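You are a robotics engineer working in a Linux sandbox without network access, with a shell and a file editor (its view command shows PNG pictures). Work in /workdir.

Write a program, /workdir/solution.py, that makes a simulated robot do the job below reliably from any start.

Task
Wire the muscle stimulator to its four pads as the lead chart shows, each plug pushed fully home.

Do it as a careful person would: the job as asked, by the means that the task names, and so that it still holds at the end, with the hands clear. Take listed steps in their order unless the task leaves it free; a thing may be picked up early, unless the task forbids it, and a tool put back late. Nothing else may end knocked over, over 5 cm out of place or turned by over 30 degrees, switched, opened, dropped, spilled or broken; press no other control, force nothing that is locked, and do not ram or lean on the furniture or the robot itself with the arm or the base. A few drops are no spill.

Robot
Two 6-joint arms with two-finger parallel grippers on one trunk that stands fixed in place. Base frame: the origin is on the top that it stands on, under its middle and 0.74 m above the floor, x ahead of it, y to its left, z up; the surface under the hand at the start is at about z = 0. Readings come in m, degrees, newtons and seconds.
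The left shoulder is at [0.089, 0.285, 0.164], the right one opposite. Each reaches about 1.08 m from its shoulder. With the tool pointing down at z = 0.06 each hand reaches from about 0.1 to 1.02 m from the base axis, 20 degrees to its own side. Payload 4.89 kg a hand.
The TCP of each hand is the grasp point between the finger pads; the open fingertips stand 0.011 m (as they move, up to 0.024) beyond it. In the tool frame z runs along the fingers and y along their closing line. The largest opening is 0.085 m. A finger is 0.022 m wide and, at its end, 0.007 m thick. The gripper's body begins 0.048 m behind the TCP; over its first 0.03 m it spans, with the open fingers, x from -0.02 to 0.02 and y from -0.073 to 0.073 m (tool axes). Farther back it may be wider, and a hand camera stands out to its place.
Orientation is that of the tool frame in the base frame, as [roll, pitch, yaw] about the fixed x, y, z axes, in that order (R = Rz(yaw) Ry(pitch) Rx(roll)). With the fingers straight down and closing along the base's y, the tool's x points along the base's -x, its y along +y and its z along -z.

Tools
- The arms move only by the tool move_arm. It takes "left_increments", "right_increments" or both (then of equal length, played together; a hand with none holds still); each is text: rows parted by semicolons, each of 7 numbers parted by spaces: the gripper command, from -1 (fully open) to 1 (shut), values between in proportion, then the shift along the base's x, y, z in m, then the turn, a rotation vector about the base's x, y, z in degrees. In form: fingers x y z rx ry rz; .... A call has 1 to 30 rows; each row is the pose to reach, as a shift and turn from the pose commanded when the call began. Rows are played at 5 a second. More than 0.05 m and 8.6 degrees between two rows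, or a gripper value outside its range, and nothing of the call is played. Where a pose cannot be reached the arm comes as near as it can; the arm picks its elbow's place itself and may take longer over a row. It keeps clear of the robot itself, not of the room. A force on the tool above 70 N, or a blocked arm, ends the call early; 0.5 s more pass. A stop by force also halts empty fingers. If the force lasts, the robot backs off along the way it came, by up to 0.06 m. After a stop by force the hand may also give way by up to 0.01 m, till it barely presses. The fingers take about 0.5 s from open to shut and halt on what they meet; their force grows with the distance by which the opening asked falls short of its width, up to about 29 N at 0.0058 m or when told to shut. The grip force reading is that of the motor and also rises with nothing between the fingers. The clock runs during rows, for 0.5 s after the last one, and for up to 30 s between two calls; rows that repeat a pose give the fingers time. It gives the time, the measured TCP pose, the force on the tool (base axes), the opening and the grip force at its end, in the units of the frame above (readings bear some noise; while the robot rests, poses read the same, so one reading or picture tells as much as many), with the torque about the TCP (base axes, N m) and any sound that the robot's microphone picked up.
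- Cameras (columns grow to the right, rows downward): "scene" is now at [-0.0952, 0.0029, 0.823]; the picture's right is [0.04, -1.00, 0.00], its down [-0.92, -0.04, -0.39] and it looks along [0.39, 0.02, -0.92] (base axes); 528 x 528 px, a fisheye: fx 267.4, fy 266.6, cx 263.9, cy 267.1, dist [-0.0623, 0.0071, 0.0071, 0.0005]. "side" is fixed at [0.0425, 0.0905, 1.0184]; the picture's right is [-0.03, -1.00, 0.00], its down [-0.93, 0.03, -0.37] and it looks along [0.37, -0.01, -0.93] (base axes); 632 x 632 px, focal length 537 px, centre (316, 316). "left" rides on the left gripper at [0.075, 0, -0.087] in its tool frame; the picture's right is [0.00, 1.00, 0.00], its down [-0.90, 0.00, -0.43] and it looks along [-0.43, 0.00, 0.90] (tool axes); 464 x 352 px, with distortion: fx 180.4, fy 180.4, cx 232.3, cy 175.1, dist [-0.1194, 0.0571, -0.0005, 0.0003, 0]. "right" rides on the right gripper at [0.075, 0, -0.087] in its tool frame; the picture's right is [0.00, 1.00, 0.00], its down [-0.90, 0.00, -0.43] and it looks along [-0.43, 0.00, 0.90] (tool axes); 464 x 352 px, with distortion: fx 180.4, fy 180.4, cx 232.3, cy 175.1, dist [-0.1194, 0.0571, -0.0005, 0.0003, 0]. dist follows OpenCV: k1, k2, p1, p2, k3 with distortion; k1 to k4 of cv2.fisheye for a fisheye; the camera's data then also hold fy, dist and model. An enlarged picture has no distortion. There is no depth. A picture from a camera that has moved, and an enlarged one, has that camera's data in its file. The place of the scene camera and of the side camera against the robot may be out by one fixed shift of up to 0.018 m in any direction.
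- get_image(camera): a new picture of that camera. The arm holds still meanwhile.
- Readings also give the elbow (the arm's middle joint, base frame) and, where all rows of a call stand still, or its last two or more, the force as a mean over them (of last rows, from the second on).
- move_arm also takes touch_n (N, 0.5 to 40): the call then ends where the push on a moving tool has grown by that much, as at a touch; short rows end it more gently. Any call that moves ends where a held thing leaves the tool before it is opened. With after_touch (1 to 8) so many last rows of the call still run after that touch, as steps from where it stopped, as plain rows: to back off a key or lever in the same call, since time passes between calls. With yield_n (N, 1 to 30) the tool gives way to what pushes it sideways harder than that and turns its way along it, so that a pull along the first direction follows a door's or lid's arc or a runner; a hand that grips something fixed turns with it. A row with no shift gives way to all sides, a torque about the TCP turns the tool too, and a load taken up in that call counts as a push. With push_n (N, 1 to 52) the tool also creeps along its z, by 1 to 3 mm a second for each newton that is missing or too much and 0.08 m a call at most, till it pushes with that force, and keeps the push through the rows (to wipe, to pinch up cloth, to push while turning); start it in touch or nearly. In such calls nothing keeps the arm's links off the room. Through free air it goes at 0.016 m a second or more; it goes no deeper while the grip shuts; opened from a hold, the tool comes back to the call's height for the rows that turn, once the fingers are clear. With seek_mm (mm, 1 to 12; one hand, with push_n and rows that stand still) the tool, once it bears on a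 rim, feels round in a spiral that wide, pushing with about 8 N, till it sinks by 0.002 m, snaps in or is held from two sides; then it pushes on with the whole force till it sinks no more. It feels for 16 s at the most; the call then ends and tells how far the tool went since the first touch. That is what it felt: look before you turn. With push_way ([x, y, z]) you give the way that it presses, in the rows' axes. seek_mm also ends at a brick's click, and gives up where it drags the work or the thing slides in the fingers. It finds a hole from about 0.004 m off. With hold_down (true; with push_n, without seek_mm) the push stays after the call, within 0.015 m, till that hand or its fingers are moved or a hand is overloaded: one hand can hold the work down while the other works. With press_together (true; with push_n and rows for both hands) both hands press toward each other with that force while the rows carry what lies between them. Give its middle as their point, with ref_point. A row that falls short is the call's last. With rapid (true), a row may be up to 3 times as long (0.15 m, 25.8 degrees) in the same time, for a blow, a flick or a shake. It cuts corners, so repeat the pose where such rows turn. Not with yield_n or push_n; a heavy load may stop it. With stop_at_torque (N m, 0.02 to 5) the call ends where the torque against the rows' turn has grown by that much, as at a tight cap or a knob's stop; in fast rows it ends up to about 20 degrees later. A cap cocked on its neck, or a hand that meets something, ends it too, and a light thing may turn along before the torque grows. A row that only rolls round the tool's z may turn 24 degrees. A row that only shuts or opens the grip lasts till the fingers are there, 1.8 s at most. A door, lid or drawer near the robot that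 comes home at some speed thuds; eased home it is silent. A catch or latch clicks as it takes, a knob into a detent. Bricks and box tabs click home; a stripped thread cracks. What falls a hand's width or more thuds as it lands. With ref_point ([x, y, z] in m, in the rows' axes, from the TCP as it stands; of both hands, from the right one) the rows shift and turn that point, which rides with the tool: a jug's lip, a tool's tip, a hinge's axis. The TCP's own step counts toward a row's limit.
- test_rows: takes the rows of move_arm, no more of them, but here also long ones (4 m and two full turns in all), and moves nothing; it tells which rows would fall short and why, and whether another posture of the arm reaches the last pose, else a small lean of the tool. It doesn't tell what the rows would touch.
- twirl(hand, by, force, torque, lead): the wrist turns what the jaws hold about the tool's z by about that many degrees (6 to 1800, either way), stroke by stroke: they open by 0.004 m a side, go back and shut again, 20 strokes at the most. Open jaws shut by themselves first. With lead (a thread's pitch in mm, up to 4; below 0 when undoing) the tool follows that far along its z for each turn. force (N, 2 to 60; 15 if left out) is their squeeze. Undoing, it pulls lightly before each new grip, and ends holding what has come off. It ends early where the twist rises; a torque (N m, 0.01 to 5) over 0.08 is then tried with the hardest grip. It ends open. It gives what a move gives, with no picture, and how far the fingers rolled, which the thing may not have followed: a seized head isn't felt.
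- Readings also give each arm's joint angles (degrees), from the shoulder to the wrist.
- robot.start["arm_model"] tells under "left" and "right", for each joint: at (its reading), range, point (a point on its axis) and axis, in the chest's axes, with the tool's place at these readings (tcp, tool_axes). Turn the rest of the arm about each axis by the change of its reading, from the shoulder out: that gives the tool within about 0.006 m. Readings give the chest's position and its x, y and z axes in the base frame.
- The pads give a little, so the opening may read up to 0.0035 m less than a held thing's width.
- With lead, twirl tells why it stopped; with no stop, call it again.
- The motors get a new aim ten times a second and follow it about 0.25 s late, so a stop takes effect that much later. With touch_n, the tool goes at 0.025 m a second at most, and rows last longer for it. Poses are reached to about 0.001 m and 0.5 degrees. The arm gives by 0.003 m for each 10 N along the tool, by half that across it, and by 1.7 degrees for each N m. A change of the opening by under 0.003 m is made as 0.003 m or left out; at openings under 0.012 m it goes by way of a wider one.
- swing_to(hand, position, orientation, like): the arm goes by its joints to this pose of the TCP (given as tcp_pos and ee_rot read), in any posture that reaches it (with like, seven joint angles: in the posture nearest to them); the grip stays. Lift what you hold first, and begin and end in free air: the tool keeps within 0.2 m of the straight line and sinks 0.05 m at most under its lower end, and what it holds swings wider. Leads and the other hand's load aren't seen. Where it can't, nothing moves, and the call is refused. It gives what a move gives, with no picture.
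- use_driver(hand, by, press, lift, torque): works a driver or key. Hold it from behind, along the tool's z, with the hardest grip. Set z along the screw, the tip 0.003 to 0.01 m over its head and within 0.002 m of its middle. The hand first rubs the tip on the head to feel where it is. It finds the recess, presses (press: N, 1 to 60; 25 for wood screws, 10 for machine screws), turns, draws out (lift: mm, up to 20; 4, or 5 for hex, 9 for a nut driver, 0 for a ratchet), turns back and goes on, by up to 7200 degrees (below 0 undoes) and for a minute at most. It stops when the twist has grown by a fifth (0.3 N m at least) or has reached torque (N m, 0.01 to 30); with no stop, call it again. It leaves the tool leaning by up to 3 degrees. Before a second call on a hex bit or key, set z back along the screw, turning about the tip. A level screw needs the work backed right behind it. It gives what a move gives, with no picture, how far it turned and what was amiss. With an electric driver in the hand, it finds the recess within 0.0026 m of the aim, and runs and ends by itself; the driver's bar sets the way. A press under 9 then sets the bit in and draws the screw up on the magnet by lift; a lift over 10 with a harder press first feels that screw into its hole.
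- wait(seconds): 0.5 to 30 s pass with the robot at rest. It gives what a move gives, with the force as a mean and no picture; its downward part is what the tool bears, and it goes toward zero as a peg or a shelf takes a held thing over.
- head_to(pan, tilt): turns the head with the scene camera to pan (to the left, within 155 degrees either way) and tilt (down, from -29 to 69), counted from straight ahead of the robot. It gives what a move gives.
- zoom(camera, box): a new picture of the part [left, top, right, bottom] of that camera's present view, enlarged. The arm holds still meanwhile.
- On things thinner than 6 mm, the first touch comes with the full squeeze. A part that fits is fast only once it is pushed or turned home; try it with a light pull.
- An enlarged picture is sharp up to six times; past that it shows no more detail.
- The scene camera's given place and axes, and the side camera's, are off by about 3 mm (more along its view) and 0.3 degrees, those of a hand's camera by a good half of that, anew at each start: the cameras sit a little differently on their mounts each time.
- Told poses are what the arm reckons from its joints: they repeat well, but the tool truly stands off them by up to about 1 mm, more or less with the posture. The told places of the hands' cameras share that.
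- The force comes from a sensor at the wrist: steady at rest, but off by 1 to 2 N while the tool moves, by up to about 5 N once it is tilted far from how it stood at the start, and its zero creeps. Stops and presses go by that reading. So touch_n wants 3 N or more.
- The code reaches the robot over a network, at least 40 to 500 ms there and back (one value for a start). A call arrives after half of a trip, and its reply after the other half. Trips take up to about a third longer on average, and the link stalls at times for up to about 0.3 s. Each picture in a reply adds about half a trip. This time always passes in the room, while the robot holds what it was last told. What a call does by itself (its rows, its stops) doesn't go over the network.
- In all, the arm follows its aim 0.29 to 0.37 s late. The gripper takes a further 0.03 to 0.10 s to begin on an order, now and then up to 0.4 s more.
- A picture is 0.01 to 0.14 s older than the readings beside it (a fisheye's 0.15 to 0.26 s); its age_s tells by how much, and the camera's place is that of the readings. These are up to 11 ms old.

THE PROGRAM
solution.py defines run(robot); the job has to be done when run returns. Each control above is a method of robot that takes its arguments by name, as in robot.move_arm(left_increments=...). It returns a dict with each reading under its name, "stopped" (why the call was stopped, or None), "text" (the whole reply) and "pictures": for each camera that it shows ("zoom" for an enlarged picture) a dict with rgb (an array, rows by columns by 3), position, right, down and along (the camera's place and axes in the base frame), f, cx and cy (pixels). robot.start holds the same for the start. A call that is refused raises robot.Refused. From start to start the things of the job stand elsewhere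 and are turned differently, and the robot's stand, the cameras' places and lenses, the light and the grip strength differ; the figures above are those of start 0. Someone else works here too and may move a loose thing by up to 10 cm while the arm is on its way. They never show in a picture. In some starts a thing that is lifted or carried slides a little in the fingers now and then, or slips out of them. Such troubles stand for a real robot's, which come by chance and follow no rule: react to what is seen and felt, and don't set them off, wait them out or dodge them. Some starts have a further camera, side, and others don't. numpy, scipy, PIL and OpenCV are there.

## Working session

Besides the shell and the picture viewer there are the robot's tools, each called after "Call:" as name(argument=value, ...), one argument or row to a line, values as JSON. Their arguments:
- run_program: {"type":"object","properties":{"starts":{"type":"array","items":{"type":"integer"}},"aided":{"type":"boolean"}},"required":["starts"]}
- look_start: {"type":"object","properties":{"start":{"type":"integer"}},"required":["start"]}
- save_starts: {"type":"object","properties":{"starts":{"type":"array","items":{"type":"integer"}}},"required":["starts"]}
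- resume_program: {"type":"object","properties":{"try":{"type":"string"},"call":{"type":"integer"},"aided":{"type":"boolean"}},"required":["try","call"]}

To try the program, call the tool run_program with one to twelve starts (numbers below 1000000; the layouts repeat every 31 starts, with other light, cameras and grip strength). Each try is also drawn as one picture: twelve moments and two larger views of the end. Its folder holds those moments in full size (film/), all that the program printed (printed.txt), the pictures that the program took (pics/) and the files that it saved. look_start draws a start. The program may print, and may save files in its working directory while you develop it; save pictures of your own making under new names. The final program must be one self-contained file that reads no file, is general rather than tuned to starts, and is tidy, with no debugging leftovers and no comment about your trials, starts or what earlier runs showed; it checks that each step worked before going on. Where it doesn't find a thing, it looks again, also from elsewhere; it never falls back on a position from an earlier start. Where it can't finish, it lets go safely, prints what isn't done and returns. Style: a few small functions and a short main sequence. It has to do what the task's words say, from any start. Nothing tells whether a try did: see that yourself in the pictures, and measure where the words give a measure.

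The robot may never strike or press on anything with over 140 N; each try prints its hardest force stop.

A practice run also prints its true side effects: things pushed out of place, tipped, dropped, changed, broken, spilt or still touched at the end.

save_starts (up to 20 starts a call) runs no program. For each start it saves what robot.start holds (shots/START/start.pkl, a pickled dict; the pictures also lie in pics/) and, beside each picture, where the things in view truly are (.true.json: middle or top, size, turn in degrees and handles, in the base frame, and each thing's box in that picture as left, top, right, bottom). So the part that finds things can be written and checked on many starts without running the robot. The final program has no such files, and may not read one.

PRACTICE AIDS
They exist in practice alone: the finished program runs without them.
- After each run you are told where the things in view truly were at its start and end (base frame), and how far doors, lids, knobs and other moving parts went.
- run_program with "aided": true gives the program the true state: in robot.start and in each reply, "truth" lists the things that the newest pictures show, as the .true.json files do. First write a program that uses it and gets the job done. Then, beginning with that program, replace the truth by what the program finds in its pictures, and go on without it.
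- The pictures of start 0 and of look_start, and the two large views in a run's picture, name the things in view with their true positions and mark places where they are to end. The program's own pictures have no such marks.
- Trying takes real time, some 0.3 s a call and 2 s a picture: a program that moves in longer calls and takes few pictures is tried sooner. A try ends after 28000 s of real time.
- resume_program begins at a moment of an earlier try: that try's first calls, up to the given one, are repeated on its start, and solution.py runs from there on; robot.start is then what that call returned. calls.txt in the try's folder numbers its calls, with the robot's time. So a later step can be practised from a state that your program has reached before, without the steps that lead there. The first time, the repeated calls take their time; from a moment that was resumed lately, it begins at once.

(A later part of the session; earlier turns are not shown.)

```bash
cd /workdir && cat src/p1_vision.py
```

```text
# ---------------------------------------------------------------- pictures

def project(pic, points):
    """Pixels of base-frame points; the slight distortion of a hand camera is left out."""
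    p = np.asarray(points) - pic['position']
    ray = np.stack([p @ pic['right'], p @ pic['down']], -1) / np.maximum(p @ pic['along'], 1e-4)[..., None]
    if pic.get('model') == 'fisheye':
        r = np.linalg.norm(ray, axis=-1, keepdims=True) + 1e-9
        ray *= np.arctan(r) * np.polyval([*pic['dist'][::-1], 1], np.arctan(r) ** 2) / r
    return ray * pic['f'] + [pic['cx'], pic['cy']]


def sample(image, pixels):
    return cv2.remap(np.float32(image), np.float32(pixels), None, cv2.INTER_LINEAR, borderMode=cv2.BORDER_REPLICATE)


def log_colours(pic):
    """The picture in logarithms, with its exposure and colour cast taken out."""
    rgb = np.float32(pic['rgb'])
    white = np.median(rgb[rgb.sum(-1) >= np.median(rgb.sum(-1))], 0)
    return np.log((rgb / (white + 1) + 0.08) / 1.08)


def top_view(pics, points):
    """The colours that the pictures show at a grid of points; neutral where none shows them."""
    total, weights = 0, 1e-6
    for pic in pics:
        pixels = project(pic, points)
        margin = np.minimum(pixels, np.array(pic['rgb'].shape[1::-1]) - 1 - pixels).min(-1, keepdims=True)
        weight = np.clip(margin / 25, 0, 1) * (pic['f'] / 500) ** 4
        total, weights = total + weight * sample(log_colours(pic), pixels), weights + weight
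    return np.float32(total / weights)


def tint(log, colour):
    """About 1 where the picture has this lead's colour, 0 where it is grey or of another colour."""
    red, green, blue = np.moveaxis(log, -1, 0)
    chroma = (red - green + 1.155j * (blue - (red + green) / 2)) * np.exp(-1j * np.radians(HUES[colour]))
    return np.float32(np.maximum(chroma.real - 2.5 * np.maximum(abs(chroma.imag) - 0.15 * chroma.real, 0), 0)
                      / CHROMA[colour])


def disc(diameter, step):
    return cv2.getStructuringElement(cv2.MORPH_ELLIPSE, (int(diameter / step) | 1,) * 2)


def contrast(log, step):
    """Local contrast, limited so that print under glare counts as much as any."""
    grey = cv2.GaussianBlur(log[..., 0], (0, 0), 0.001 / step)
    return np.tanh((grey - cv2.GaussianBlur(grey, (0, 0), 0.004 / step)) / 0.04)


def balanced(*zones):
    """A template from (zone, weight) pairs: the weighted sum of the image's means over the zones."""
    return sum(weight * zone / zone.sum() for zone, weight in zones)


def plug_template(u, v):
    half = BODY / 2
    return balanced((inside(u, v, (-half, half, -0.005, 0.005)), 0.8),
                    (inside(u, v, (-half - 0.016, -half, -0.002, 0.002)), 0.2),
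                    (inside(u, abs(v), (-half, half, 0.007, 0.011)), -0.5),
                    (inside(u, abs(v), (-half - 0.01, -half - 0.001, 0.0045, 0.008)), -0.25),
                    (inside(u, v, (half + 0.001, half + 0.009, -0.006, 0.006)), -0.5))


def cord_template(u, v):
    return balanced((inside(u, v, (-0.01, 0.01, -0.0014, 0.0014)), 1),
                    (inside(u, abs(v), (-0.012, 0.012, 0.004, 0.009)), -2.5))


def board_template(u, v):
    r = np.hypot(abs(u) - PADS[0, 0], abs(v) - PADS[0, 1]) - DISC_RADIUS
    return balanced(((r > 0) & (r < 0.006), 0.5), ((r < 0) & (r > -0.006), -0.5))


def case_template(u, v):
    def rim(box, near, far):
        grow = np.array([-1, 1, -1, 1])
        return inside(u, v, box + far * grow) & ~inside(u, v, box + near * grow)
    return sum(balanced((rim(box, -0.004, 0), weight), (rim(box, 0, 0.004), -weight))
               for box, weight in ((CASE, 0.15), (LABEL, -0.2), (DISPLAY, 0.15)))


def match(image, step, template, reach, yaws, slant=(0, 0)):
    """For each pixel, the best score of the template over these turns, and that turn.

    A round thing looks wider from the side; slant is how far the line of sight runs for each metre that it falls.
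    """
    offsets, scores = grid([-round(reach / step) * step] * 2, [round(reach / step) * step] * 2, step), []
    for yaw in yaws:
        along, across = turn(UP, yaw)[:2, :2].T
        kernel = template(offsets @ along, offsets @ across / np.hypot(1, across @ slant))
        scores.append(cv2.filter2D(np.float32(image), -1, np.float32(kernel), borderType=cv2.BORDER_CONSTANT))
    return np.max(scores, 0), np.asarray(yaws)[np.argmax(scores, 0)]


def peaks(score, yaw, xy, least, apart):
    """Poses (x, y, 0, yaw) at the score's peaks, the best first."""
    score, found = score.copy(), []
    while score.max() > least:
        best = np.unravel_index(score.argmax(), score.shape)
        found.append(np.array([*xy[best], 0, yaw[best]]))
        score[np.linalg.norm(xy - xy[best], axis=-1) < apart] = 0
    return found


def find_flat(pics, end, low, high, yaws, least):
    """Pose of the thing that takes this end of the leads, within a rectangle, or None."""
    template, z = (board_template, BOARD_TOP) if end == 'pad' else (case_template, CASE_TOP)
    step = 0.002
    xy = grid(np.subtract(low, 0.1), np.add(high, 0.1), step)
    score, yaw = match(contrast(top_view(pics, at_height(xy, z)), step), step, template, 0.11, yaws)
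    DEBUG.append((end, round(score.max(), 2)))
    return next(iter(peaks(score, yaw, xy, least, 9)), None)


def lead_mask(log, colour, step):
    """Soft mask of a colour, cut at half of its local strength so that shade and blur do not matter."""
    strength = cv2.morphologyEx(tint(log, colour), cv2.MORPH_CLOSE, disc(0.003, step))
    nearby = cv2.dilate(strength, disc(0.009, step))
    mask = np.clip((strength / np.maximum(nearby, 0.45) - 0.35) / 0.3, 0, 1) * (nearby > 0.38)
    bulky = cv2.morphologyEx(np.uint8(strength > 0.25), cv2.MORPH_OPEN, disc(0.032, step))
    return mask * (1 - cv2.dilate(bulky, disc(0.012, step)))


def find_plugs(mask, xy, step, yaws, slant=(0, 0)):
    """Poses of the plugs that lie in a mask: the middle of the body, and the way the pin points."""
    thick = cv2.morphologyEx(mask, cv2.MORPH_OPEN, disc(0.007 * np.hypot(1, np.hypot(*slant)), step))
    score, yaw = match((mask + thick) / 2, step, plug_template, 0.033, yaws, slant)
    return peaks(score * (score == cv2.dilate(score, disc(0.02, step))), yaw, xy, 0.6, 0.01)


def find_cord(mask, xy, step, yaws, apart):
    """Poses along a cord, wherever it runs with none of its own colour close by."""
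    score, yaw = match(mask, step, cord_template, 0.016, yaws)
    return peaks(score, yaw, xy, 0.4, apart)


# ---------------------------------------------------------------- reading

def read_letters(patches):
    """The letters A to D, one in each of four grey patches."""
    models = [np.float32([list(row) for row in rows.split()]) for rows in GLYPHS.values()]
    likeness = np.zeros((4, 4))
    for row, patch in zip(likeness, patches):
        parts, _ = ndimage.label(patch < np.mean(np.percentile(patch, [8, 92])))
        sizes = np.bincount(parts.ravel(), minlength=2)[1:]
        if sizes.max():
            letter = parts == sizes.argmax() + 1
            letter = cv2.resize(np.float32(letter[ndimage.find_objects(np.uint8(letter))[0]]), (5, 7),
                                interpolation=cv2.INTER_AREA)
            row[:] = [1 - abs(letter - model).mean() for model in models]
    rows, order = linear_sum_assignment(-likeness)
    DEBUG.append(likeness.round(2))
    if np.sort(likeness[rows, order])[1] < 0.7:
        raise Trouble('the letters are not legible')
    return [list(GLYPHS)[k] for k in order]


def find_bars(pic):
    """The chart's coloured bars from the top down, each as (colour, left end, right end) in pixels."""
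    log, choices = log_colours(pic), []
    for colour in HUES:
        parts, _ = ndimage.label(tint(log, colour) > 0.4)
        choices.append([])
        for part in np.flatnonzero(np.bincount(parts.ravel())[1:] > 100) + 1:
            pixels = np.argwhere(parts == part)[:, ::-1]
            middle = pixels.mean(0)
            _, spread, (way, _) = np.linalg.svd(pixels - middle, full_matrices=False)
            if spread[1] < 0.12 * spread[0] and abs(way[0]) > 0.6:
                along = (pixels - middle) @ way * np.sign(way[0])
                choices[-1].append((colour, *(middle + way * np.sign(way[0]) * t for t in (along.min(), along.max()))))
    for bars in product(*choices):
        left, right = np.array([bar[1:] for bar in bars]).swapaxes(0, 1)
        length = np.linalg.norm(right - left, axis=1).mean()
        if np.ptp(right - left, axis=0).max() < 0.25 * length and np.ptp(left, axis=0).max() < 0.8 * length:
            return sorted(bars, key=lambda bar: bar[2][1])
    raise Trouble('the lead chart is not in view')


def chart_sheet(bars):
    """The map from (share of a bar's length, line) on the chart to pixels."""
    ends = [(side, row) for row in range(4) for side in (0, 1)]
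    return cv2.findHomography(np.float32(ends), np.float32([end for bar in bars for end in bar[1:]]))[0]


def read_chart(pic):
    """(colour, pad letter) for the outputs 1 to 4."""
    bars = find_bars(pic)
    sheet = chart_sheet(bars)
    spots = np.stack(np.meshgrid(np.linspace(1.03, 1.21, 36), np.linspace(-0.5, 0.5, 48)), -1)
    grey = log_colours(pic).max(-1)
    letters = read_letters([sample(grey, cv2.perspectiveTransform(spots + [0, row], sheet)) for row in range(4)])
    return [(bar[0], letter) for bar, letter in zip(bars, letters)]


def read_pads(pic, board):
    """The letter beside each of the board's pads."""
    spots = -grid((-0.02, -0.013), (0.02, 0.013), 0.0005)
    return read_letters([top_view([pic], placed(board, at_height(spots + [u, 2.03 * v], BOARD_TOP))).max(-1)
                         for u, v, _ in PADS])


# ---------------------------------------------------------------- fitting outlines

def fit_edges(pic, image, outline, guess, spread, reaches, least):
    """Adjust the parameters of an outline till it lies on the image's edges; also gives the share that does.

    outline(p) gives points on the edges, and for each a step toward the side where the image is higher.
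    """
    p, image = np.array(guess, float), cv2.GaussianBlur(np.float32(image), (0, 0), 0.8)
    for reach in reaches:
        points, uphill = outline(p)
        pixels = project(pic, points)
        along = project(pic, points + 1e-4 * uphill[:, 1]) - pixels
        normal = unit(along[:, ::-1] * [1, -1])
        normal *= np.sign(((project(pic, points + 1e-4 * uphill[:, 0]) - pixels) * normal).sum(1))[:, None]
        offsets = np.arange(-reach - 1, reach + 1.1, 0.25)
        profile = sample(image, pixels[:, None] + offsets[:, None] * normal[:, None])
        slope, offsets = (profile[:, 8:] - profile[:, :-8]) / 2, offsets[4:-4]
        steep = slope.max(1, keepdims=True)
        weight = np.maximum(slope - 0.6 * steep, 0) * (abs(offsets - offsets[slope.argmax(1), None]) < 3) + 1e-12
        edge = (weight * offsets).sum(1) / weight.sum(1)
        shown = ((pixels > 3) & (pixels < np.array(image.shape[::-1]) - 4)).all(1)
        used = shown & (steep[:, 0] > least) & (abs(edge) < reach - 0.5)

        def misses(q):
            return (((project(pic, outline(q)[0]) - pixels) * normal).sum(1) - edge)[used] / max(reach / 6, 0.5)

        def costs(q):
            miss = misses(q)
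            return np.r_[np.sign(miss) * np.sqrt(np.log1p(miss ** 2)), (q - guess) / spread]
        p = least_squares(costs, p, x_scale=spread, xtol=1e-4, ftol=1e-4).x
    return p, (abs(misses(p)) < 2).sum() / max(shown.sum(), 40)


def ring(middle, radius, count):
    """A level circle's points, with the outward and the running direction at each."""
    out = np.array([heading(a) for a in np.linspace(0, 360, count, endpoint=False)])
    return middle + radius * out, np.stack([out, np.cross(UP, out)], 1)


def frame_edges(box, z, sign):
    """A level rectangle's points, with the outward (or inward) and the running direction at each."""
    corners = np.array([[box[0], box[2], z], [box[1], box[2], z], [box[1], box[3], z], [box[0], box[3], z]])
    sides = [(np.linspace(a, b, 24)[2:-2], unit(b - a)) for a, b in zip(corners, np.roll(corners, -1, 0))]
    return (np.vstack([points for points, _ in sides]),
            np.vstack([np.tile([sign * np.cross(way, UP), way], (20, 1, 1)) for _, way in sides]))


def joined(parts):
    return tuple(np.concatenate(part) for part in zip(*parts))


def flat_edges(end, eye):
    """The sharp edges of the board or the stimulator seen from a point, all in its own frame."""
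    if end == 'output':
        return joined([frame_edges(LABEL, CASE_TOP, 1), frame_edges(DISPLAY, CASE_TOP, -1)])
    points, steps = joined([ring([*pad[:2], DISC_TOP], DISC_RADIUS, 40) for pad in PADS])
    points[((eye - points) * steps[:, 0]).sum(1) > 0, 2] = BOARD_TOP
    return joined([(points, steps)] + [ring(pad, HOLE_RADIUS, 16) for pad in PADS])


def fit_flat(pic, end, pose):
    """Exact pose (x, y, z, yaw, roll, pitch) of the board or the stimulator in a picture."""
    points, steps = flat_edges(end, (pic['position'] - pose[:3]) @ turn(UP, pose[3]))
    fitted, share = fit_edges(pic, np.exp(log_colours(pic)[..., 0]), lambda p: (placed(p, points), steps @ tilted(p).T),
                              np.r_[pose[:4], 0, 0], np.array([0.01, 0.01, 0.003, 5, 0.3, 0.3]), (12, 6, 3, 3), 0.01)
    DEBUG.append(('flat', round(share, 2), fitted))
    if share < 0.3:
        raise Trouble(f'the {THINGS[end]} is not where it should be')
    return fitted


def plug_axes(axis, toward):
    """Columns: the way of the pin, the side, and the way across that lies nearest to the given one."""
    side = unit(np.cross(toward, axis))
    return np.c_[axis, side, np.cross(axis, side)]


def plug_edges(eye, middle, axis, swell):
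    """The outline of a plug seen from a point: the sides of its body and its sleeve, and the body's rims."""
    _, side, facing = plug_axes(axis, eye - middle).T
    profile = np.vstack([np.linspace((BODY / 2 - 0.001, PLUG_RADIUS), (0.002 - BODY / 2, PLUG_RADIUS), 16),
                         np.linspace((-BODY / 2, SLEEVE_RADII[0]), (-BODY / 2 - SLEEVE, SLEEVE_RADII[1]), 12)[5:-1]])
    along, radius, parts = profile[:, :1], profile[:, 1:], []
    grazing = radius / ((eye - middle) @ facing)
    for hand in (side, -side):
        out = grazing * facing + np.sqrt(1 - grazing ** 2) * hand
        parts.append((middle + along * axis + (radius + swell) * out, [[-normal, axis] for normal in out]))
        for way, fillet, angles in ((axis, 0, range(26, 66, 3)), (-axis, FILLET, range(52, 74, 2))):
            half = -facing if (eye - middle) @ way > BODY / 2 else facing
            cos, sin = np.cos(np.radians(angles))[:, None], np.sin(np.radians(angles))[:, None]
            core = middle + (BODY / 2 - fillet) * way + (PLUG_RADIUS - fillet) * (cos * half + sin * hand)
            normal = unit(np.cross(cos * hand - sin * half, eye - core))
            normal *= np.sign(normal @ way)[:, None]
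            parts.append((core + (fillet + swell) * normal, np.stack([-normal, cos * hand - sin * half], 1)))
    return joined(parts)


def chroma(pic, colour):
    """How much of this colour the picture has, in a measure that blur leaves edges in place in."""
    red, green, blue = np.moveaxis(np.exp(log_colours(pic)), -1, 0)
    amount = ((red - green + 1.155j * (blue - (red + green) / 2)) * np.exp(-1j * np.radians(HUES[colour]))).real
    return amount / np.percentile(amount, 98)


def fit_plug(pic, colour, middle, axis, spread):
    """Exact middle and axis of a plug; spread is how far it may be off: along, aside, in depth, pitch and heading."""
    axes = plug_axes(axis, pic['position'] - middle)

    def pose(p):
        return middle + axes @ p[:3], turn(axes[:, 1:] @ p[3:5], 1) @ axis
    fitted, share = fit_edges(pic, chroma(pic, colour), lambda p: plug_edges(pic['position'], *pose(p), p[5]),
                              np.zeros(6), np.r_[spread, 0.0001], (24, 10, 4, 3), 0.02)
    DEBUG.append(('plug', round(float(share), 2), fitted * [1e3, 1e3, 1e3, 1, 1, 1e3]))
    if share < 0.35:
        raise Trouble(f'the {colour} plug is not where it should be')
    return pose(fitted)


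def seat_gap(pic, colour, hole, way):
    """How far the plug in a hole stands out from home, or None if no plug of this colour is seen there."""
    _, side, facing = plug_axes(way, pic['position'] - hole).T
    step, flank = 0.00025, 0.0046
    out = np.arange(-0.03, 0.07, step)
    lines = hole - out[:, None] * way + np.array([[-flank], [flank]])[..., None] * side
    log = sample(log_colours(pic), project(pic, lines))
    hidden = np.clip(np.max([tint(log, other) for other in HUES if other != colour], 0) / 0.3 - 0.5, 0, 1)
    seen = 1.02 - ndimage.maximum_filter1d(hidden, 9)
    flanks, seen = (np.clip(tint(log, colour) / 0.6, 0, 1) * seen).sum(0), seen.sum(0)
    slant = abs((pic['position'] - hole) @ way / ((pic['position'] - hole) @ facing))
    half, gaps = BODY / 2 + slant * np.sqrt(PLUG_RADIUS ** 2 - flank ** 2), np.arange(-0.003, PIN, step)
    beyond = abs(out - BODY / 2 - gaps[:, None]) - half
    zones = (beyond < 0, 0.5), (abs(beyond + 0.002) < 0.002, 0.5), (abs(beyond - 0.002) < 0.002, -1)
    scores = sum(weight * (zone @ flanks) / (zone @ seen) for zone, weight in zones)
    DEBUG.append(('seat', colour, round(float(scores.max()), 2), round(float(gaps[scores.argmax()] * 1e3), 1), round(float(scores[gaps < 0.0012].max()), 2)))
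    best = np.argmax(scores + 0.13 * (gaps < HOME - 0.0007))
    return gaps[best] if scores.max() > 0.33 + 14 * max(gaps[best], 0) else None


def cord_across(pic, middle, axis):
    """Whether a cord runs over, under or close beside a lying plug."""
    step = 0.0003
    u, v = np.moveaxis(grid((-0.02, -0.0125), (0.025, 0.0125), step), -1, 0)
    view = top_view([pic], at_height(middle[:2], 0.004) + u[..., None] * axis + v[..., None] * np.cross(UP, axis))
    return ((np.max([tint(view, colour) for colour in HUES], 0) > 0.4) & (abs(v) > 0.008)).sum() * step ** 2 > 1.2e-5


def finger_middle(pic, pose, opening):
    """Where along the tool's y, close to the TCP, the picture shows the middle between the two pads."""
    step, reach = 0.00005, 0.0008
    y, z = np.meshgrid(np.arange(-1, 1 + 1e-6, step / (opening / 2 + 0.009 + reach)) * (opening / 2 + 0.009 + reach),
                       np.linspace(-0.008, 0.018, 27))
    faces = sample(log_colours(pic).mean(-1), project(pic, pose[0] + np.dstack([0 * y + PAD_HALF, y, z]) @ pose[1].T))
    edges = np.sqrt(abs(ndimage.gaussian_filter1d(faces.mean(0), 3, order=1)))
    edges -= ndimage.gaussian_filter1d(edges, 20)
    shifts = np.arange(-round(reach / step), round(reach / step) + 1)
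    pad = np.arange(round((opening / 2 - 0.0003) / step), round((opening / 2 + 0.0085) / step))
    middles = len(edges) // 2 + shifts[:, None]
    return shifts[(edges[middles + pad] * edges[middles - pad]).sum(1).argmax()] * step


DEBUG = []
```

```bash
cd /workdir && cat build.sh devtail.py sv.py tv.py tv1.py plan.py wk.sh seg.sh ed.py; cat /tmp/d.py; python tab.py
```

```text
#!/bin/bash
# build.sh [final | trialfile]
cd /workdir
if [ "$1" = final ]; then cat src/p[0-8]*.py | grep -v DEBUG | cat -s > /dev/null; python strip.py; else cat src/p[0-8]*.py $1 devtail.py > solution.py; fi
python -m py_compile solution.py


# ---- dev wrapper
import pickle, time, sys
np.set_printoptions(precision=4, suppress=True, linewidth=220)
_LOG = open('log.txt', 'w', buffering=1)
class _D(list):
    def append(self, x): print('   ', x, file=_LOG)
DEBUG = _D()
class _Spy:
    def __init__(s, r): s.r, s.start, s.Refused, s.n, s.calls, s.last, s.t0 = r, r.start, r.Refused, 0, 0, r.start, time.time()
    def __getattr__(s, name):
        def call(**kw):
            out = getattr(s.r, name)(**kw); s.calls += 1
            f = sys._getframe(1); who = []
            while f and len(who) < 4:
                if f.f_code.co_name not in ('play', 'follow', 'go', '<listcomp>', 'call', '<lambda>'): who.append(f.f_code.co_name)
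                f = f.f_back
            who = '<'.join(who[:3])
            if name == 'move_arm':
                s.last = out; h = 'left' if 'left_increments' in kw else 'right'
                print(s.calls, f"t{out['t']:.0f}", who, h[0], np.array(out[h+'_tcp_pos']), np.round(out[h+'_ee_rot']).astype(int).tolist(), 'F', out[h+'_wrist_force'], 'w', out[h+'_width'], out[h+'_finger_force'], ('oF '+str(out[OTHER[h]+'_wrist_force'])) if np.abs(out[OTHER[h]+'_wrist_force']).max()>4 else '', [l for l in out['text'].split('\n') if 'sound' in l or 'click' in l or 'thud' in l or 'hear' in l or 'hardest' in l] or '', (out['stopped'] or '')[:90].replace('stopped in ','').replace('the force on the tool changed by as much as was asked','TOUCH'), file=_LOG)
            elif name == 'zoom':
                pic = out['pictures']['zoom']; s.n += 1
                pickle.dump({'pic': pic, 'who': who, 'cam': kw['camera'], 'truth': out.get('truth'), 'read': {k: v for k, v in s.last.items() if k not in ('pictures', 'truth', 'arm_model')}}, open(f'z{s.n:03d}.pkl', 'wb'))
                print(s.calls, f'z{s.n:03d}', who, kw['camera'], f'real {time.time()-s.t0:.0f}', file=_LOG)
            return out
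        return call
_run = globals().get('trial') or run
_print = print
def print(*a, **k):
    _print(*a, **k)
    if 'file' not in k:
        _print('##', *a, file=_LOG); _N.append(1)
        if len(_N) > 14 and _run is _real: raise SystemExit
_N, _real = [], run
def run(robot):
    with suppress(SystemExit): _run(_Spy(robot))
# sv.py run item... : top views of the surveys before these work items
from tv1 import *
import re
def state(run,k):
    L=open(f'runs/{run}/log.txt').read().split('\n'); W=[i for i,l in enumerate(L) if "'work'" in l]+[len(L)-1]; i=W[k-1]
    Zs=[(j,int(re.search(r' z(\d+)',L[j]).group(1))) for j in range(i) if 'look<look_over<survey' in L[j]][-3:]
    seated={}; end=None; fl=0
    for l in L[Zs[0][0]:i]:
        if "('flat'" in l:
            y=eval(re.search(r'array\((\[.*\])\)',l).group(1)); end=y
        m=re.search(r"'seat', '(\w+)', ([-\d.]+)",l)
        if m and float(m.group(2))>0.4: seated.setdefault(m.group(1),[]).append(end)
    sc,pics=scene_of(run,Zs[0][1])
    seated={c:['pad' if abs(y[1]-sc.poses['pad'][1])<0.05 else 'output' for y in v] for c,v in seated.items()}
    return scene_of(run,Zs[0][1],seated)
if __name__=='__main__':
    ims=[]; run=sys.argv[1]
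    for a in sys.argv[2:]:
        if ':' in a: run,a=a.split(':')
        sc,pics=state(run,int(a)); im=draw(sc,pics)[20:,70:680].copy(); cv2.putText(im,f'{run} {a}',(3,14),0,0.5,(255,255,0),1); ims.append(im)
    show(ims,2 if len(ims)<7 else 3)
import pickle,time,glob
exec(''.join(open(f).read() for f in sorted(glob.glob('src/p[0-8]*.py'))))
np.set_printoptions(precision=1,suppress=True,linewidth=200)
def P(run,n): return pickle.load(open(f'runs/{run}/{n}.pkl','rb'))
def survey_data(i):
    D=[P(f'012_start{i}',f's{k}') for k in (0,1,2,3)]; T={}
    for d in D:
        for t in d['truth']: T[(t['name'],tuple(t['centre']))]=t
    return [d['pic'] for d in D[1:]],list(T.values())
def show(ims,cols,name='v/m.png'):
    ims=[np.uint8(np.clip(i,0,255)) for i in ims]; ims=[np.dstack([i]*3) if i.ndim==2 else i for i in ims]
    H=max(i.shape[0] for i in ims);W=max(i.shape[1] for i in ims)
    ims=[cv2.copyMakeBorder(i,0,H-i.shape[0]+2,0,W-i.shape[1]+2,0) for i in ims]
    while len(ims)%cols: ims.append(ims[0]*0)
    cv2.imwrite(name,np.vstack([np.hstack(ims[i:i+cols]) for i in range(0,len(ims),cols)])[...,::-1])
def vis(V): return np.exp(V)*150-12
def Z(run,n): return P(run,f'z{n:03d}')
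def scene_of(run,n,seated={}):
    from tv1 import FakeHead,mkleads
    leads=mkleads()
    for l in leads: l.seated={e:None for e in seated.get(l.colour,())}; l.gaps={e:0 for e in l.seated}
    chart=[z for z in (Z(run,k) for k in range(1,6)) if z['who'].startswith('look<look_at_chart')][-1]['pic']
    import re
    m=re.search(r"'shift', array\(\[(.*?)\]",open(f'runs/{run}/log.txt').read()); sh=np.array(eval('['+m.group(1)+']')) if m else 0
    pics=[dict(p,position=p['position']+sh) for p in (Z(run,n+k)['pic'] for k in range(3))]; chart=dict(chart,position=chart['position']+sh)
    return survey(FakeHead(pics,chart),fake_arms(),leads),pics
def gaps(scene,hand,pose):
    q=inverse(hand,pose)
    if q is None: return None
    (_, links, base), tool = forward(hand, q), hand_balls(pose); balls = np.vstack([tool, links])
    g=[scene.wall - 0.005 - (balls[:, 1] + balls[:, 3]).max(), np.subtract(*np.vstack([tool[~FINGER_BALLS], links])[:, 2:].T).min() + 0.01]
    for tree, top in scene.obstacles: g.append((np.hypot(tree.query(balls[:, :2])[0], np.maximum(balls[:, 2] - top, 0)) - balls[:, 3]).min())
    for ours, theirs, kept in ((balls[:len(tool) + 6], base, 0.036), (tool, links[-9:], 0.03),(tool, links[8:14], 0.03), (balls, scene.arms[OTHER[hand]].balls, 0.028),(balls,POST_BALLS,0)):
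        g.append((cdist(ours[:, :3], theirs[:, :3]) - ours[:, 3:] - theirs[:, 3]).min() - kept)
    return np.round(q).astype(int).tolist(),np.round(np.array(g)*1e3).astype(int).tolist()
def tcp(z,h='right'): return np.array(z['read'][h+'_tcp_pos']),Rotation.from_euler('xyz',z['read'][h+'_ee_rot'],degrees=True).as_matrix()

class FakeArm(Arm):
    def __init__(s,hand): s.hand=hand; s.taken_at=None; s.opening=GAPE; s.force=np.zeros(3); s.rows=0; s.set(forward(hand,PARK)[0])
    def set(s,pose): s.pose=s.told=pose; s.q=inverse(s.hand,pose); s.balls=arm_balls(s.hand,s.q)
    def play(s,poses,**o):
        s.rows+=len(poses); s.set(poses[-1]); s.force=np.array([0,0,o.get('push_n',0.)]); return True
def fake_arms(): return {h:FakeArm(h) for h in MIRROR}
check_seats=lambda *a: None
from tv import *
import tv
import sys
def draw(scene,pics,z=0.004):
    step=0.002; xy=grid((0,-0.5),(0.66,1.0),step); im=np.ascontiguousarray(np.uint8(np.clip(vis(top_view(pics,at_height(xy,z)))*1.1,0,255))[::-1,::-1])
    def px(p): return (int(round((1.0-p[1])/step)),int(round((0.66-p[0])/step)))
    for p in scene.clutter: cv2.circle(im,px(p),0,(255,0,255),-1)
    cv2.line(im,px((0,scene.wall)),px((0.66,scene.wall)),(255,0,255),1)
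    for c in HUES:
        for p in scene.cords[c]: cv2.line(im,px(p[:3]-0.004*heading(p[3])),px(p[:3]+0.004*heading(p[3])),(0,0,0),1)
        for p in scene.plugs[c]: cv2.circle(im,px(p),5,(255,255,255),1); cv2.line(im,px(p),px(p[:3]+0.035*heading(p[3])),(0,255,255),1)
    for pose,box in ((scene.poses['pad'],BOARD),(scene.poses['output'],CASE)):
        cv2.polylines(im,[np.int32([px(placed(pose,[u,v,0])) for u,v in ((box[0],box[2]),(box[1],box[2]),(box[1],box[3]),(box[0],box[3]))])],True,(255,128,0),1)
    return im
class FakeHead(Head):
    def __init__(s,pics,chart=None): s.pics=list(pics); s.chart=chart; s.first=None
    def look_over(s,*a): return s.pics.pop(0)
    def behind_chart(s,xy): return np.zeros(xy.shape[:-1],bool) if s.chart is None else Head.behind_chart(s,xy)
def mkleads(): return [Lead('red',0,'C',2),Lead('blue',1,'B',1),Lead('yellow',2,'D',3),Lead('green',3,'A',0)]
def chartpic(pics):
    for p in pics:
        try: find_bars(p); return p
        except Trouble: pass
if __name__=='__main__':
    ims=[]
    for i in map(int,sys.argv[1:]):
        pics,T=survey_data(i); t0=time.time(); sc=survey(FakeHead(pics,chartpic(pics)),fake_arms(),mkleads()); ims.append(draw(sc,pics)); print(i,round(time.time()-t0,1),round(sc.wall,3),[len(sc.cords[c]) for c in HUES],[len(sc.plugs[c]) for c in HUES])
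    show(ims,2)
from tv1 import *
def describe(sc):
    print('  ',sc.poses['pad'][[0,1,3]].round(2).tolist(),sc.poses['output'][[0,1,3]].round(2).tolist(),'order',[l.colour[0] for l in open_work(sc)])
    sl=plan_slide(sc)
    if sl: print('   slide',sl[0],round(sl[2],3),np.round(sl[1][1][:,2],2).tolist(),round(room(sc,sl[0],sl[1]),3))
    for l in sc.leads:
        t0=time.time(); sc.arms=fake_arms(); o=f'pinned({pinned_by(sc,l)}) ' if pinned_by(sc,l) else ''; l.setbacks=[sc.poses['output'][:2]]
        try:
            DEBUG.clear(); pl,act,args=plan_step(sc,l); o+=act.__name__+' '
            if act is move_lead: o+=f'{args[0]} {args[1][:2].round(2).tolist()} {args[2]} hang {DEBUG[1][2]:.2f} land {DEBUG[1][1][0][[0,1,3]].round(2).tolist()} {DEBUG[1][1][1]}'
            else: o+=f'{args[1]} {args[2]} lean {args[3]}'
        except Trouble as t: o+=str(t)
        print('  ',l.colour[:3],o,f'{time.time()-t0:.1f}s',flush=True)
if __name__=='__main__':
  ims=[]
  for i in map(int,sys.argv[1:]):
    pics,T=survey_data(i); ch=chartpic(pics)
    sc=survey(FakeHead(pics,ch),fake_arms(),mkleads()); print('start',i); ims.append(draw(sc,pics)); describe(sc)
  show(ims,2,f'v/p{sys.argv[1]}.png')
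#!/bin/bash
for r in "$@"; do echo == $r; grep -E "^##|'work'" runs/$r/log.txt | sed -E "s/array//g; s/np.float64//g; s/ +/ /g; s/'//g" | awk '/work/{n++; printf "%d", n} {print}' | cut -c1-130; done
#!/bin/bash
# seg.sh run k [k2] : log of the k-th work item
a=$(grep -n "'work'" runs/$1/log.txt | sed -n "$2p" | cut -d: -f1); k2=${3:-$2}; b=$(grep -n "'work'" runs/$1/log.txt | sed -n "$((k2+1))p" | cut -d: -f1)
sed -n "$a,$((${b:-99999}-1))p" runs/$1/log.txt | grep -v -E "look_over|^    \('(pad|output)', np|'gap'.*\(0.0\)" | sed -E "s/<take_step//; s/<run//g; s/array//g; s/np.float64//g; s/the commanded pose.*//; s/\['hardest[^]]*\]//; s/ +/ /g" | cut -c1-${W:-200}
def edit(name, *pairs):
    s=open(f'src/{name}').read()
    for a,b in pairs:
        assert s.count(a)==1,(name,a[:60],s.count(a))
        s=s.replace(a,b)
    open(f'src/{name}','w').write(s)
def between(name,a,b,new):
    s=open(f'src/{name}').read(); i=s.index(a); j=s.index(b,i) if b else len(s)
    open(f'src/{name}','w').write(s[:i]+new+s[j:])
import sys; sys.path.insert(0,'/tmp')
from c import *
def G(l,r):
    a,b=arm_balls('left',inverse('left',rp(*l))),arm_balls('right',inverse('right',rp(*r)))
    D=cdist(a[:,:3],b[:,:3])-a[:,3:]-b[:,3]; return round(D.min()*1e3),tuple(map(int,np.unravel_index(D.argmin(),D.shape))),inverse('left',rp(*l)).round()
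for z in (0.1188,0.0996,0.075):
    print(G(([0.2702,0.3549,0.0536],[-145,-5,1]),([0.3705,0.43,z],[165,0,180])))
print(selfgaps('left',rp([0.2702,0.3549,0.0536],[-145,-5,1])))
print(selfgaps('left',rp([0.2678,0.0471,0.0768],[-180,55,135])))
print(selfgaps('left',rp([0.2678,0.0471,0.1],[-180,55,135])))
from sv import state
for run,k,col in (('033_start20',6,'red'),('033_start20',11,'blue'),('033_start14',10,'red'),('033_start4',5,'green')):
    sc,pics=state(run,k); lead=next(l for l in sc.leads if l.colour==col); lead.moved=True
    end=[e for e in THINGS if e not in lead.seated][0]
    grips={end:usable_grips(sc,lead,end)}; print(run,k,col,end,[(round(c*1e3),h,l,round(s)) for c,h,l,s in grips[end]])
    pl=sc.plugs[col]; print(' plug',[p.round(2).tolist() for p in pl],[(round(winding(pl[0],h,l,s)),round(plug_room(sc,lead,pl[0],h,l)*1e3)) for c,h,l,s in grips[end]])
    hand,spot,stance,plug=choose_lift(sc,lead); print(' lift',hand,spot.round(2).tolist(),stance,float(distance_to(spot,[plug])))
    hang=float(distance_to(spot,[plug])); fp=free_places(sc,lead,hang+0.02); L=landings(sc,lead,grips,spot,hang+0.02)
    print(' free',len(fp),'landings',len(L),[(round(c*1e3),p[[0,1,3]].round(2).tolist(),round(float(distance_to(p,[sc.hole(lead,*lead.seated)[0]])),2)) for c,p in sorted(L,key=lambda t:t[0])[:8]])
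{'name': 'red plug', 'centre': [0.204, -0.156, 0.006], 'size': [0.012, 0.012, 0.052], 'yaw': -102.0, 'tilt': 90, 'foot_top_z': [-0.001, 0.013], 'box': [442, 414, 450, 442]}
{'lead chart', 'blue lead', 'green plug', 'leaflet', 'blue plug', 'yellow plug', 'muscle stimulator', 'red lead', 'green lead', 'yellow lead', 'red plug'}
0  C(0.58,-0.09,-85) S(0.37,0.20,-82) R:(0.20,-0.16,-12)(0.19,-0.20,-6) B:(0.23,-0.24,39)(0.24,-0.30,20) Y:(0.17,0.35,11)(0.18,0.31,11) G:(0.29,0.41,20)(0.31,0.37,17)
1  C(0.55,0.21,-82) S(0.37,0.42,-80) R:(0.29,0.00,11)(0.30,-0.04,11) B:(0.14,-0.08,6)(0.14,-0.12,6) Y:(0.11,0.61,30)(0.13,0.57,30) G:(0.24,0.59,-12)(0.23,0.55,-12)
2  S(0.35,0.49,-92) C(0.53,0.22,-88) R:(0.11,0.15,40)(0.14,0.11,39) B:(0.24,0.04,0)(0.24,-0.00,0) Y:(0.29,0.78,-11)(0.28,0.73,-11) G:(0.17,0.66,-6)(0.17,0.62,-6)
3  C(0.62,0.04,-86) S(0.38,0.20,-96) R:(0.20,-0.19,-32)(0.18,-0.23,-32) B:(0.33,-0.29,0)(0.33,-0.34,0) Y:(0.23,0.53,21)(0.25,0.49,21) G:(0.14,0.24,37)
4  C(0.59,0.17,-94) S(0.37,0.42,-80) R:(0.31,0.11,15)(0.32,0.06,15) B:(0.12,0.01,-6)(0.12,-0.04,-6) Y:(0.12,0.64,-32)(0.10,0.60,-32) G:(0.25,0.51,-21)(0.23,0.46,-21)
5  C(0.50,0.28,-108) R:(0.28,0.00,-23)(0.26,-0.04,-23) B:(0.17,-0.10,-25)(0.15,-0.14,-25) Y:(0.16,0.69,-9)(0.16,0.64,-9) G:(0.33,0.58,12)(0.34,0.54,12)
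6  C(0.49,0.31,-83) R:(0.10,0.13,-32)(0.07,0.10,-39) B:(0.16,0.01,-9)(0.16,-0.04,-17) Y:(0.31,0.84,10)(0.32,0.79,10) G:(0.19,0.66,-16)(0.17,0.62,-16)
7  C(0.57,0.09,-89) R:(0.36,0.01,17)(0.37,-0.03,17) B:(0.17,-0.05,-31)(0.14,-0.09,-31) Y:(0.17,0.57,-21)(0.15,0.53,-21) G:(0.31,0.57,17)(0.32,0.53,17)
8  C(0.61,0.18,-84) R:(0.14,0.09,-20)(0.13,0.05,-20) B:(0.37,-0.12,-19)(0.36,-0.16,-19) Y:(0.31,0.68,-16)(0.30,0.64,-15) G:(0.18,0.57,17)(0.19,0.53,18)
9  C(0.62,-0.05,-88) S(0.35,0.22,-85) R:(0.22,-0.19,18)(0.24,-0.23,18) B:(0.36,-0.32,35)(0.39,-0.36,35) Y:(0.33,0.54,8)(0.34,0.49,8) G:(0.17,0.34,7)(0.17,0.29,7)
10  C(0.58,0.02,-72) S(0.37,0.19,-96) R:(0.35,-0.20,4)(0.36,-0.25,4) B:(0.31,-0.28,6)(0.32,-0.33,6) Y:(0.28,0.49,-29)(0.26,0.45,-29) G:(0.12,0.30,3)(0.12,0.25,3)
11  C(0.57,0.19,-85) S(0.34,0.39,-89) R:(0.18,-0.00,-7)(0.18,-0.05,-7) B:(0.35,-0.10,-16)(0.34,-0.14,-16) Y:(0.33,0.71,-25)(0.31,0.67,-25) G:(0.20,0.48,-12)(0.19,0.44,-12)
12  C(0.59,0.17,-90) R:(0.18,0.05,-3)(0.18,0.00,-3) B:(0.34,-0.03,7)(0.35,-0.07,7) Y:(0.25,0.76,21)(0.27,0.71,21) G:(0.22,0.65,3)(0.23,0.60,3)
13  S(0.36,0.46,-87) C(0.61,0.29,-92) R:(0.15,0.12,-17)(0.14,0.07,-17) B:(0.21,0.06,-5)(0.20,0.01,-5) Y:(0.11,0.64,-15) G:(0.27,0.64,35)(0.30,0.60,35)
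14  C(0.49,0.28,-83) S(0.33,0.44,-88) R:(0.12,0.12,32)(0.15,0.09,32) B:(0.25,-0.03,16)(0.27,-0.07,16) Y:(0.15,0.68,-23)(0.13,0.64,-23) G:(0.18,0.57,-37)(0.16,0.54,-37)
15  S(0.36,0.41,-86) C(0.60,0.26,-86) R:(0.36,0.01,-26)(0.34,-0.04,-26) B:(0.12,0.00,-20)(0.10,-0.04,-20) Y:(0.25,0.67,37)(0.28,0.64,37) G:(0.23,0.59,-1)(0.23,0.55,-1)
16  C(0.51,0.25,-102) S(0.33,0.39,-94) R:(0.15,0.02,30)(0.17,-0.02,30) B:(0.21,-0.11,-19)(0.19,-0.15,-19) Y:(0.15,0.58,31)(0.17,0.54,31) G:(0.15,0.48,31)(0.18,0.45,31)
17  C(0.61,0.26,-94) R:(0.15,0.14,-25)(0.13,0.10,-25) B:(0.27,-0.02,-26)(0.25,-0.07,-26) Y:(0.25,0.73,26)(0.27,0.69,26) G:(0.25,0.57,21)(0.26,0.53,21)
18  C(0.59,0.20,-101) R:(0.22,0.09,17)(0.23,0.04,17) B:(0.21,-0.02,-36)(0.18,-0.05,-36) Y:(0.24,0.71,27)(0.26,0.67,27) G:(0.23,0.54,-7)(0.23,0.50,-7)
19  C(0.55,0.18,-101) S(0.31,0.35,-90) R:(0.23,-0.05,17)(0.24,-0.10,17) B:(0.08,-0.13,-5)(0.08,-0.17,-5) Y:(0.33,0.62,-14)(0.32,0.57,-14) G:(0.23,0.50,-21)(0.21,0.46,-21)
20  C(0.47,0.24,-78) R:(0.08,0.15,-18)(0.07,0.11,-18) B:(0.14,-0.02,11)(0.15,-0.07,11) Y:(0.09,0.61,14)(0.10,0.57,14) G:(0.27,0.66,4)(0.28,0.62,4)
```

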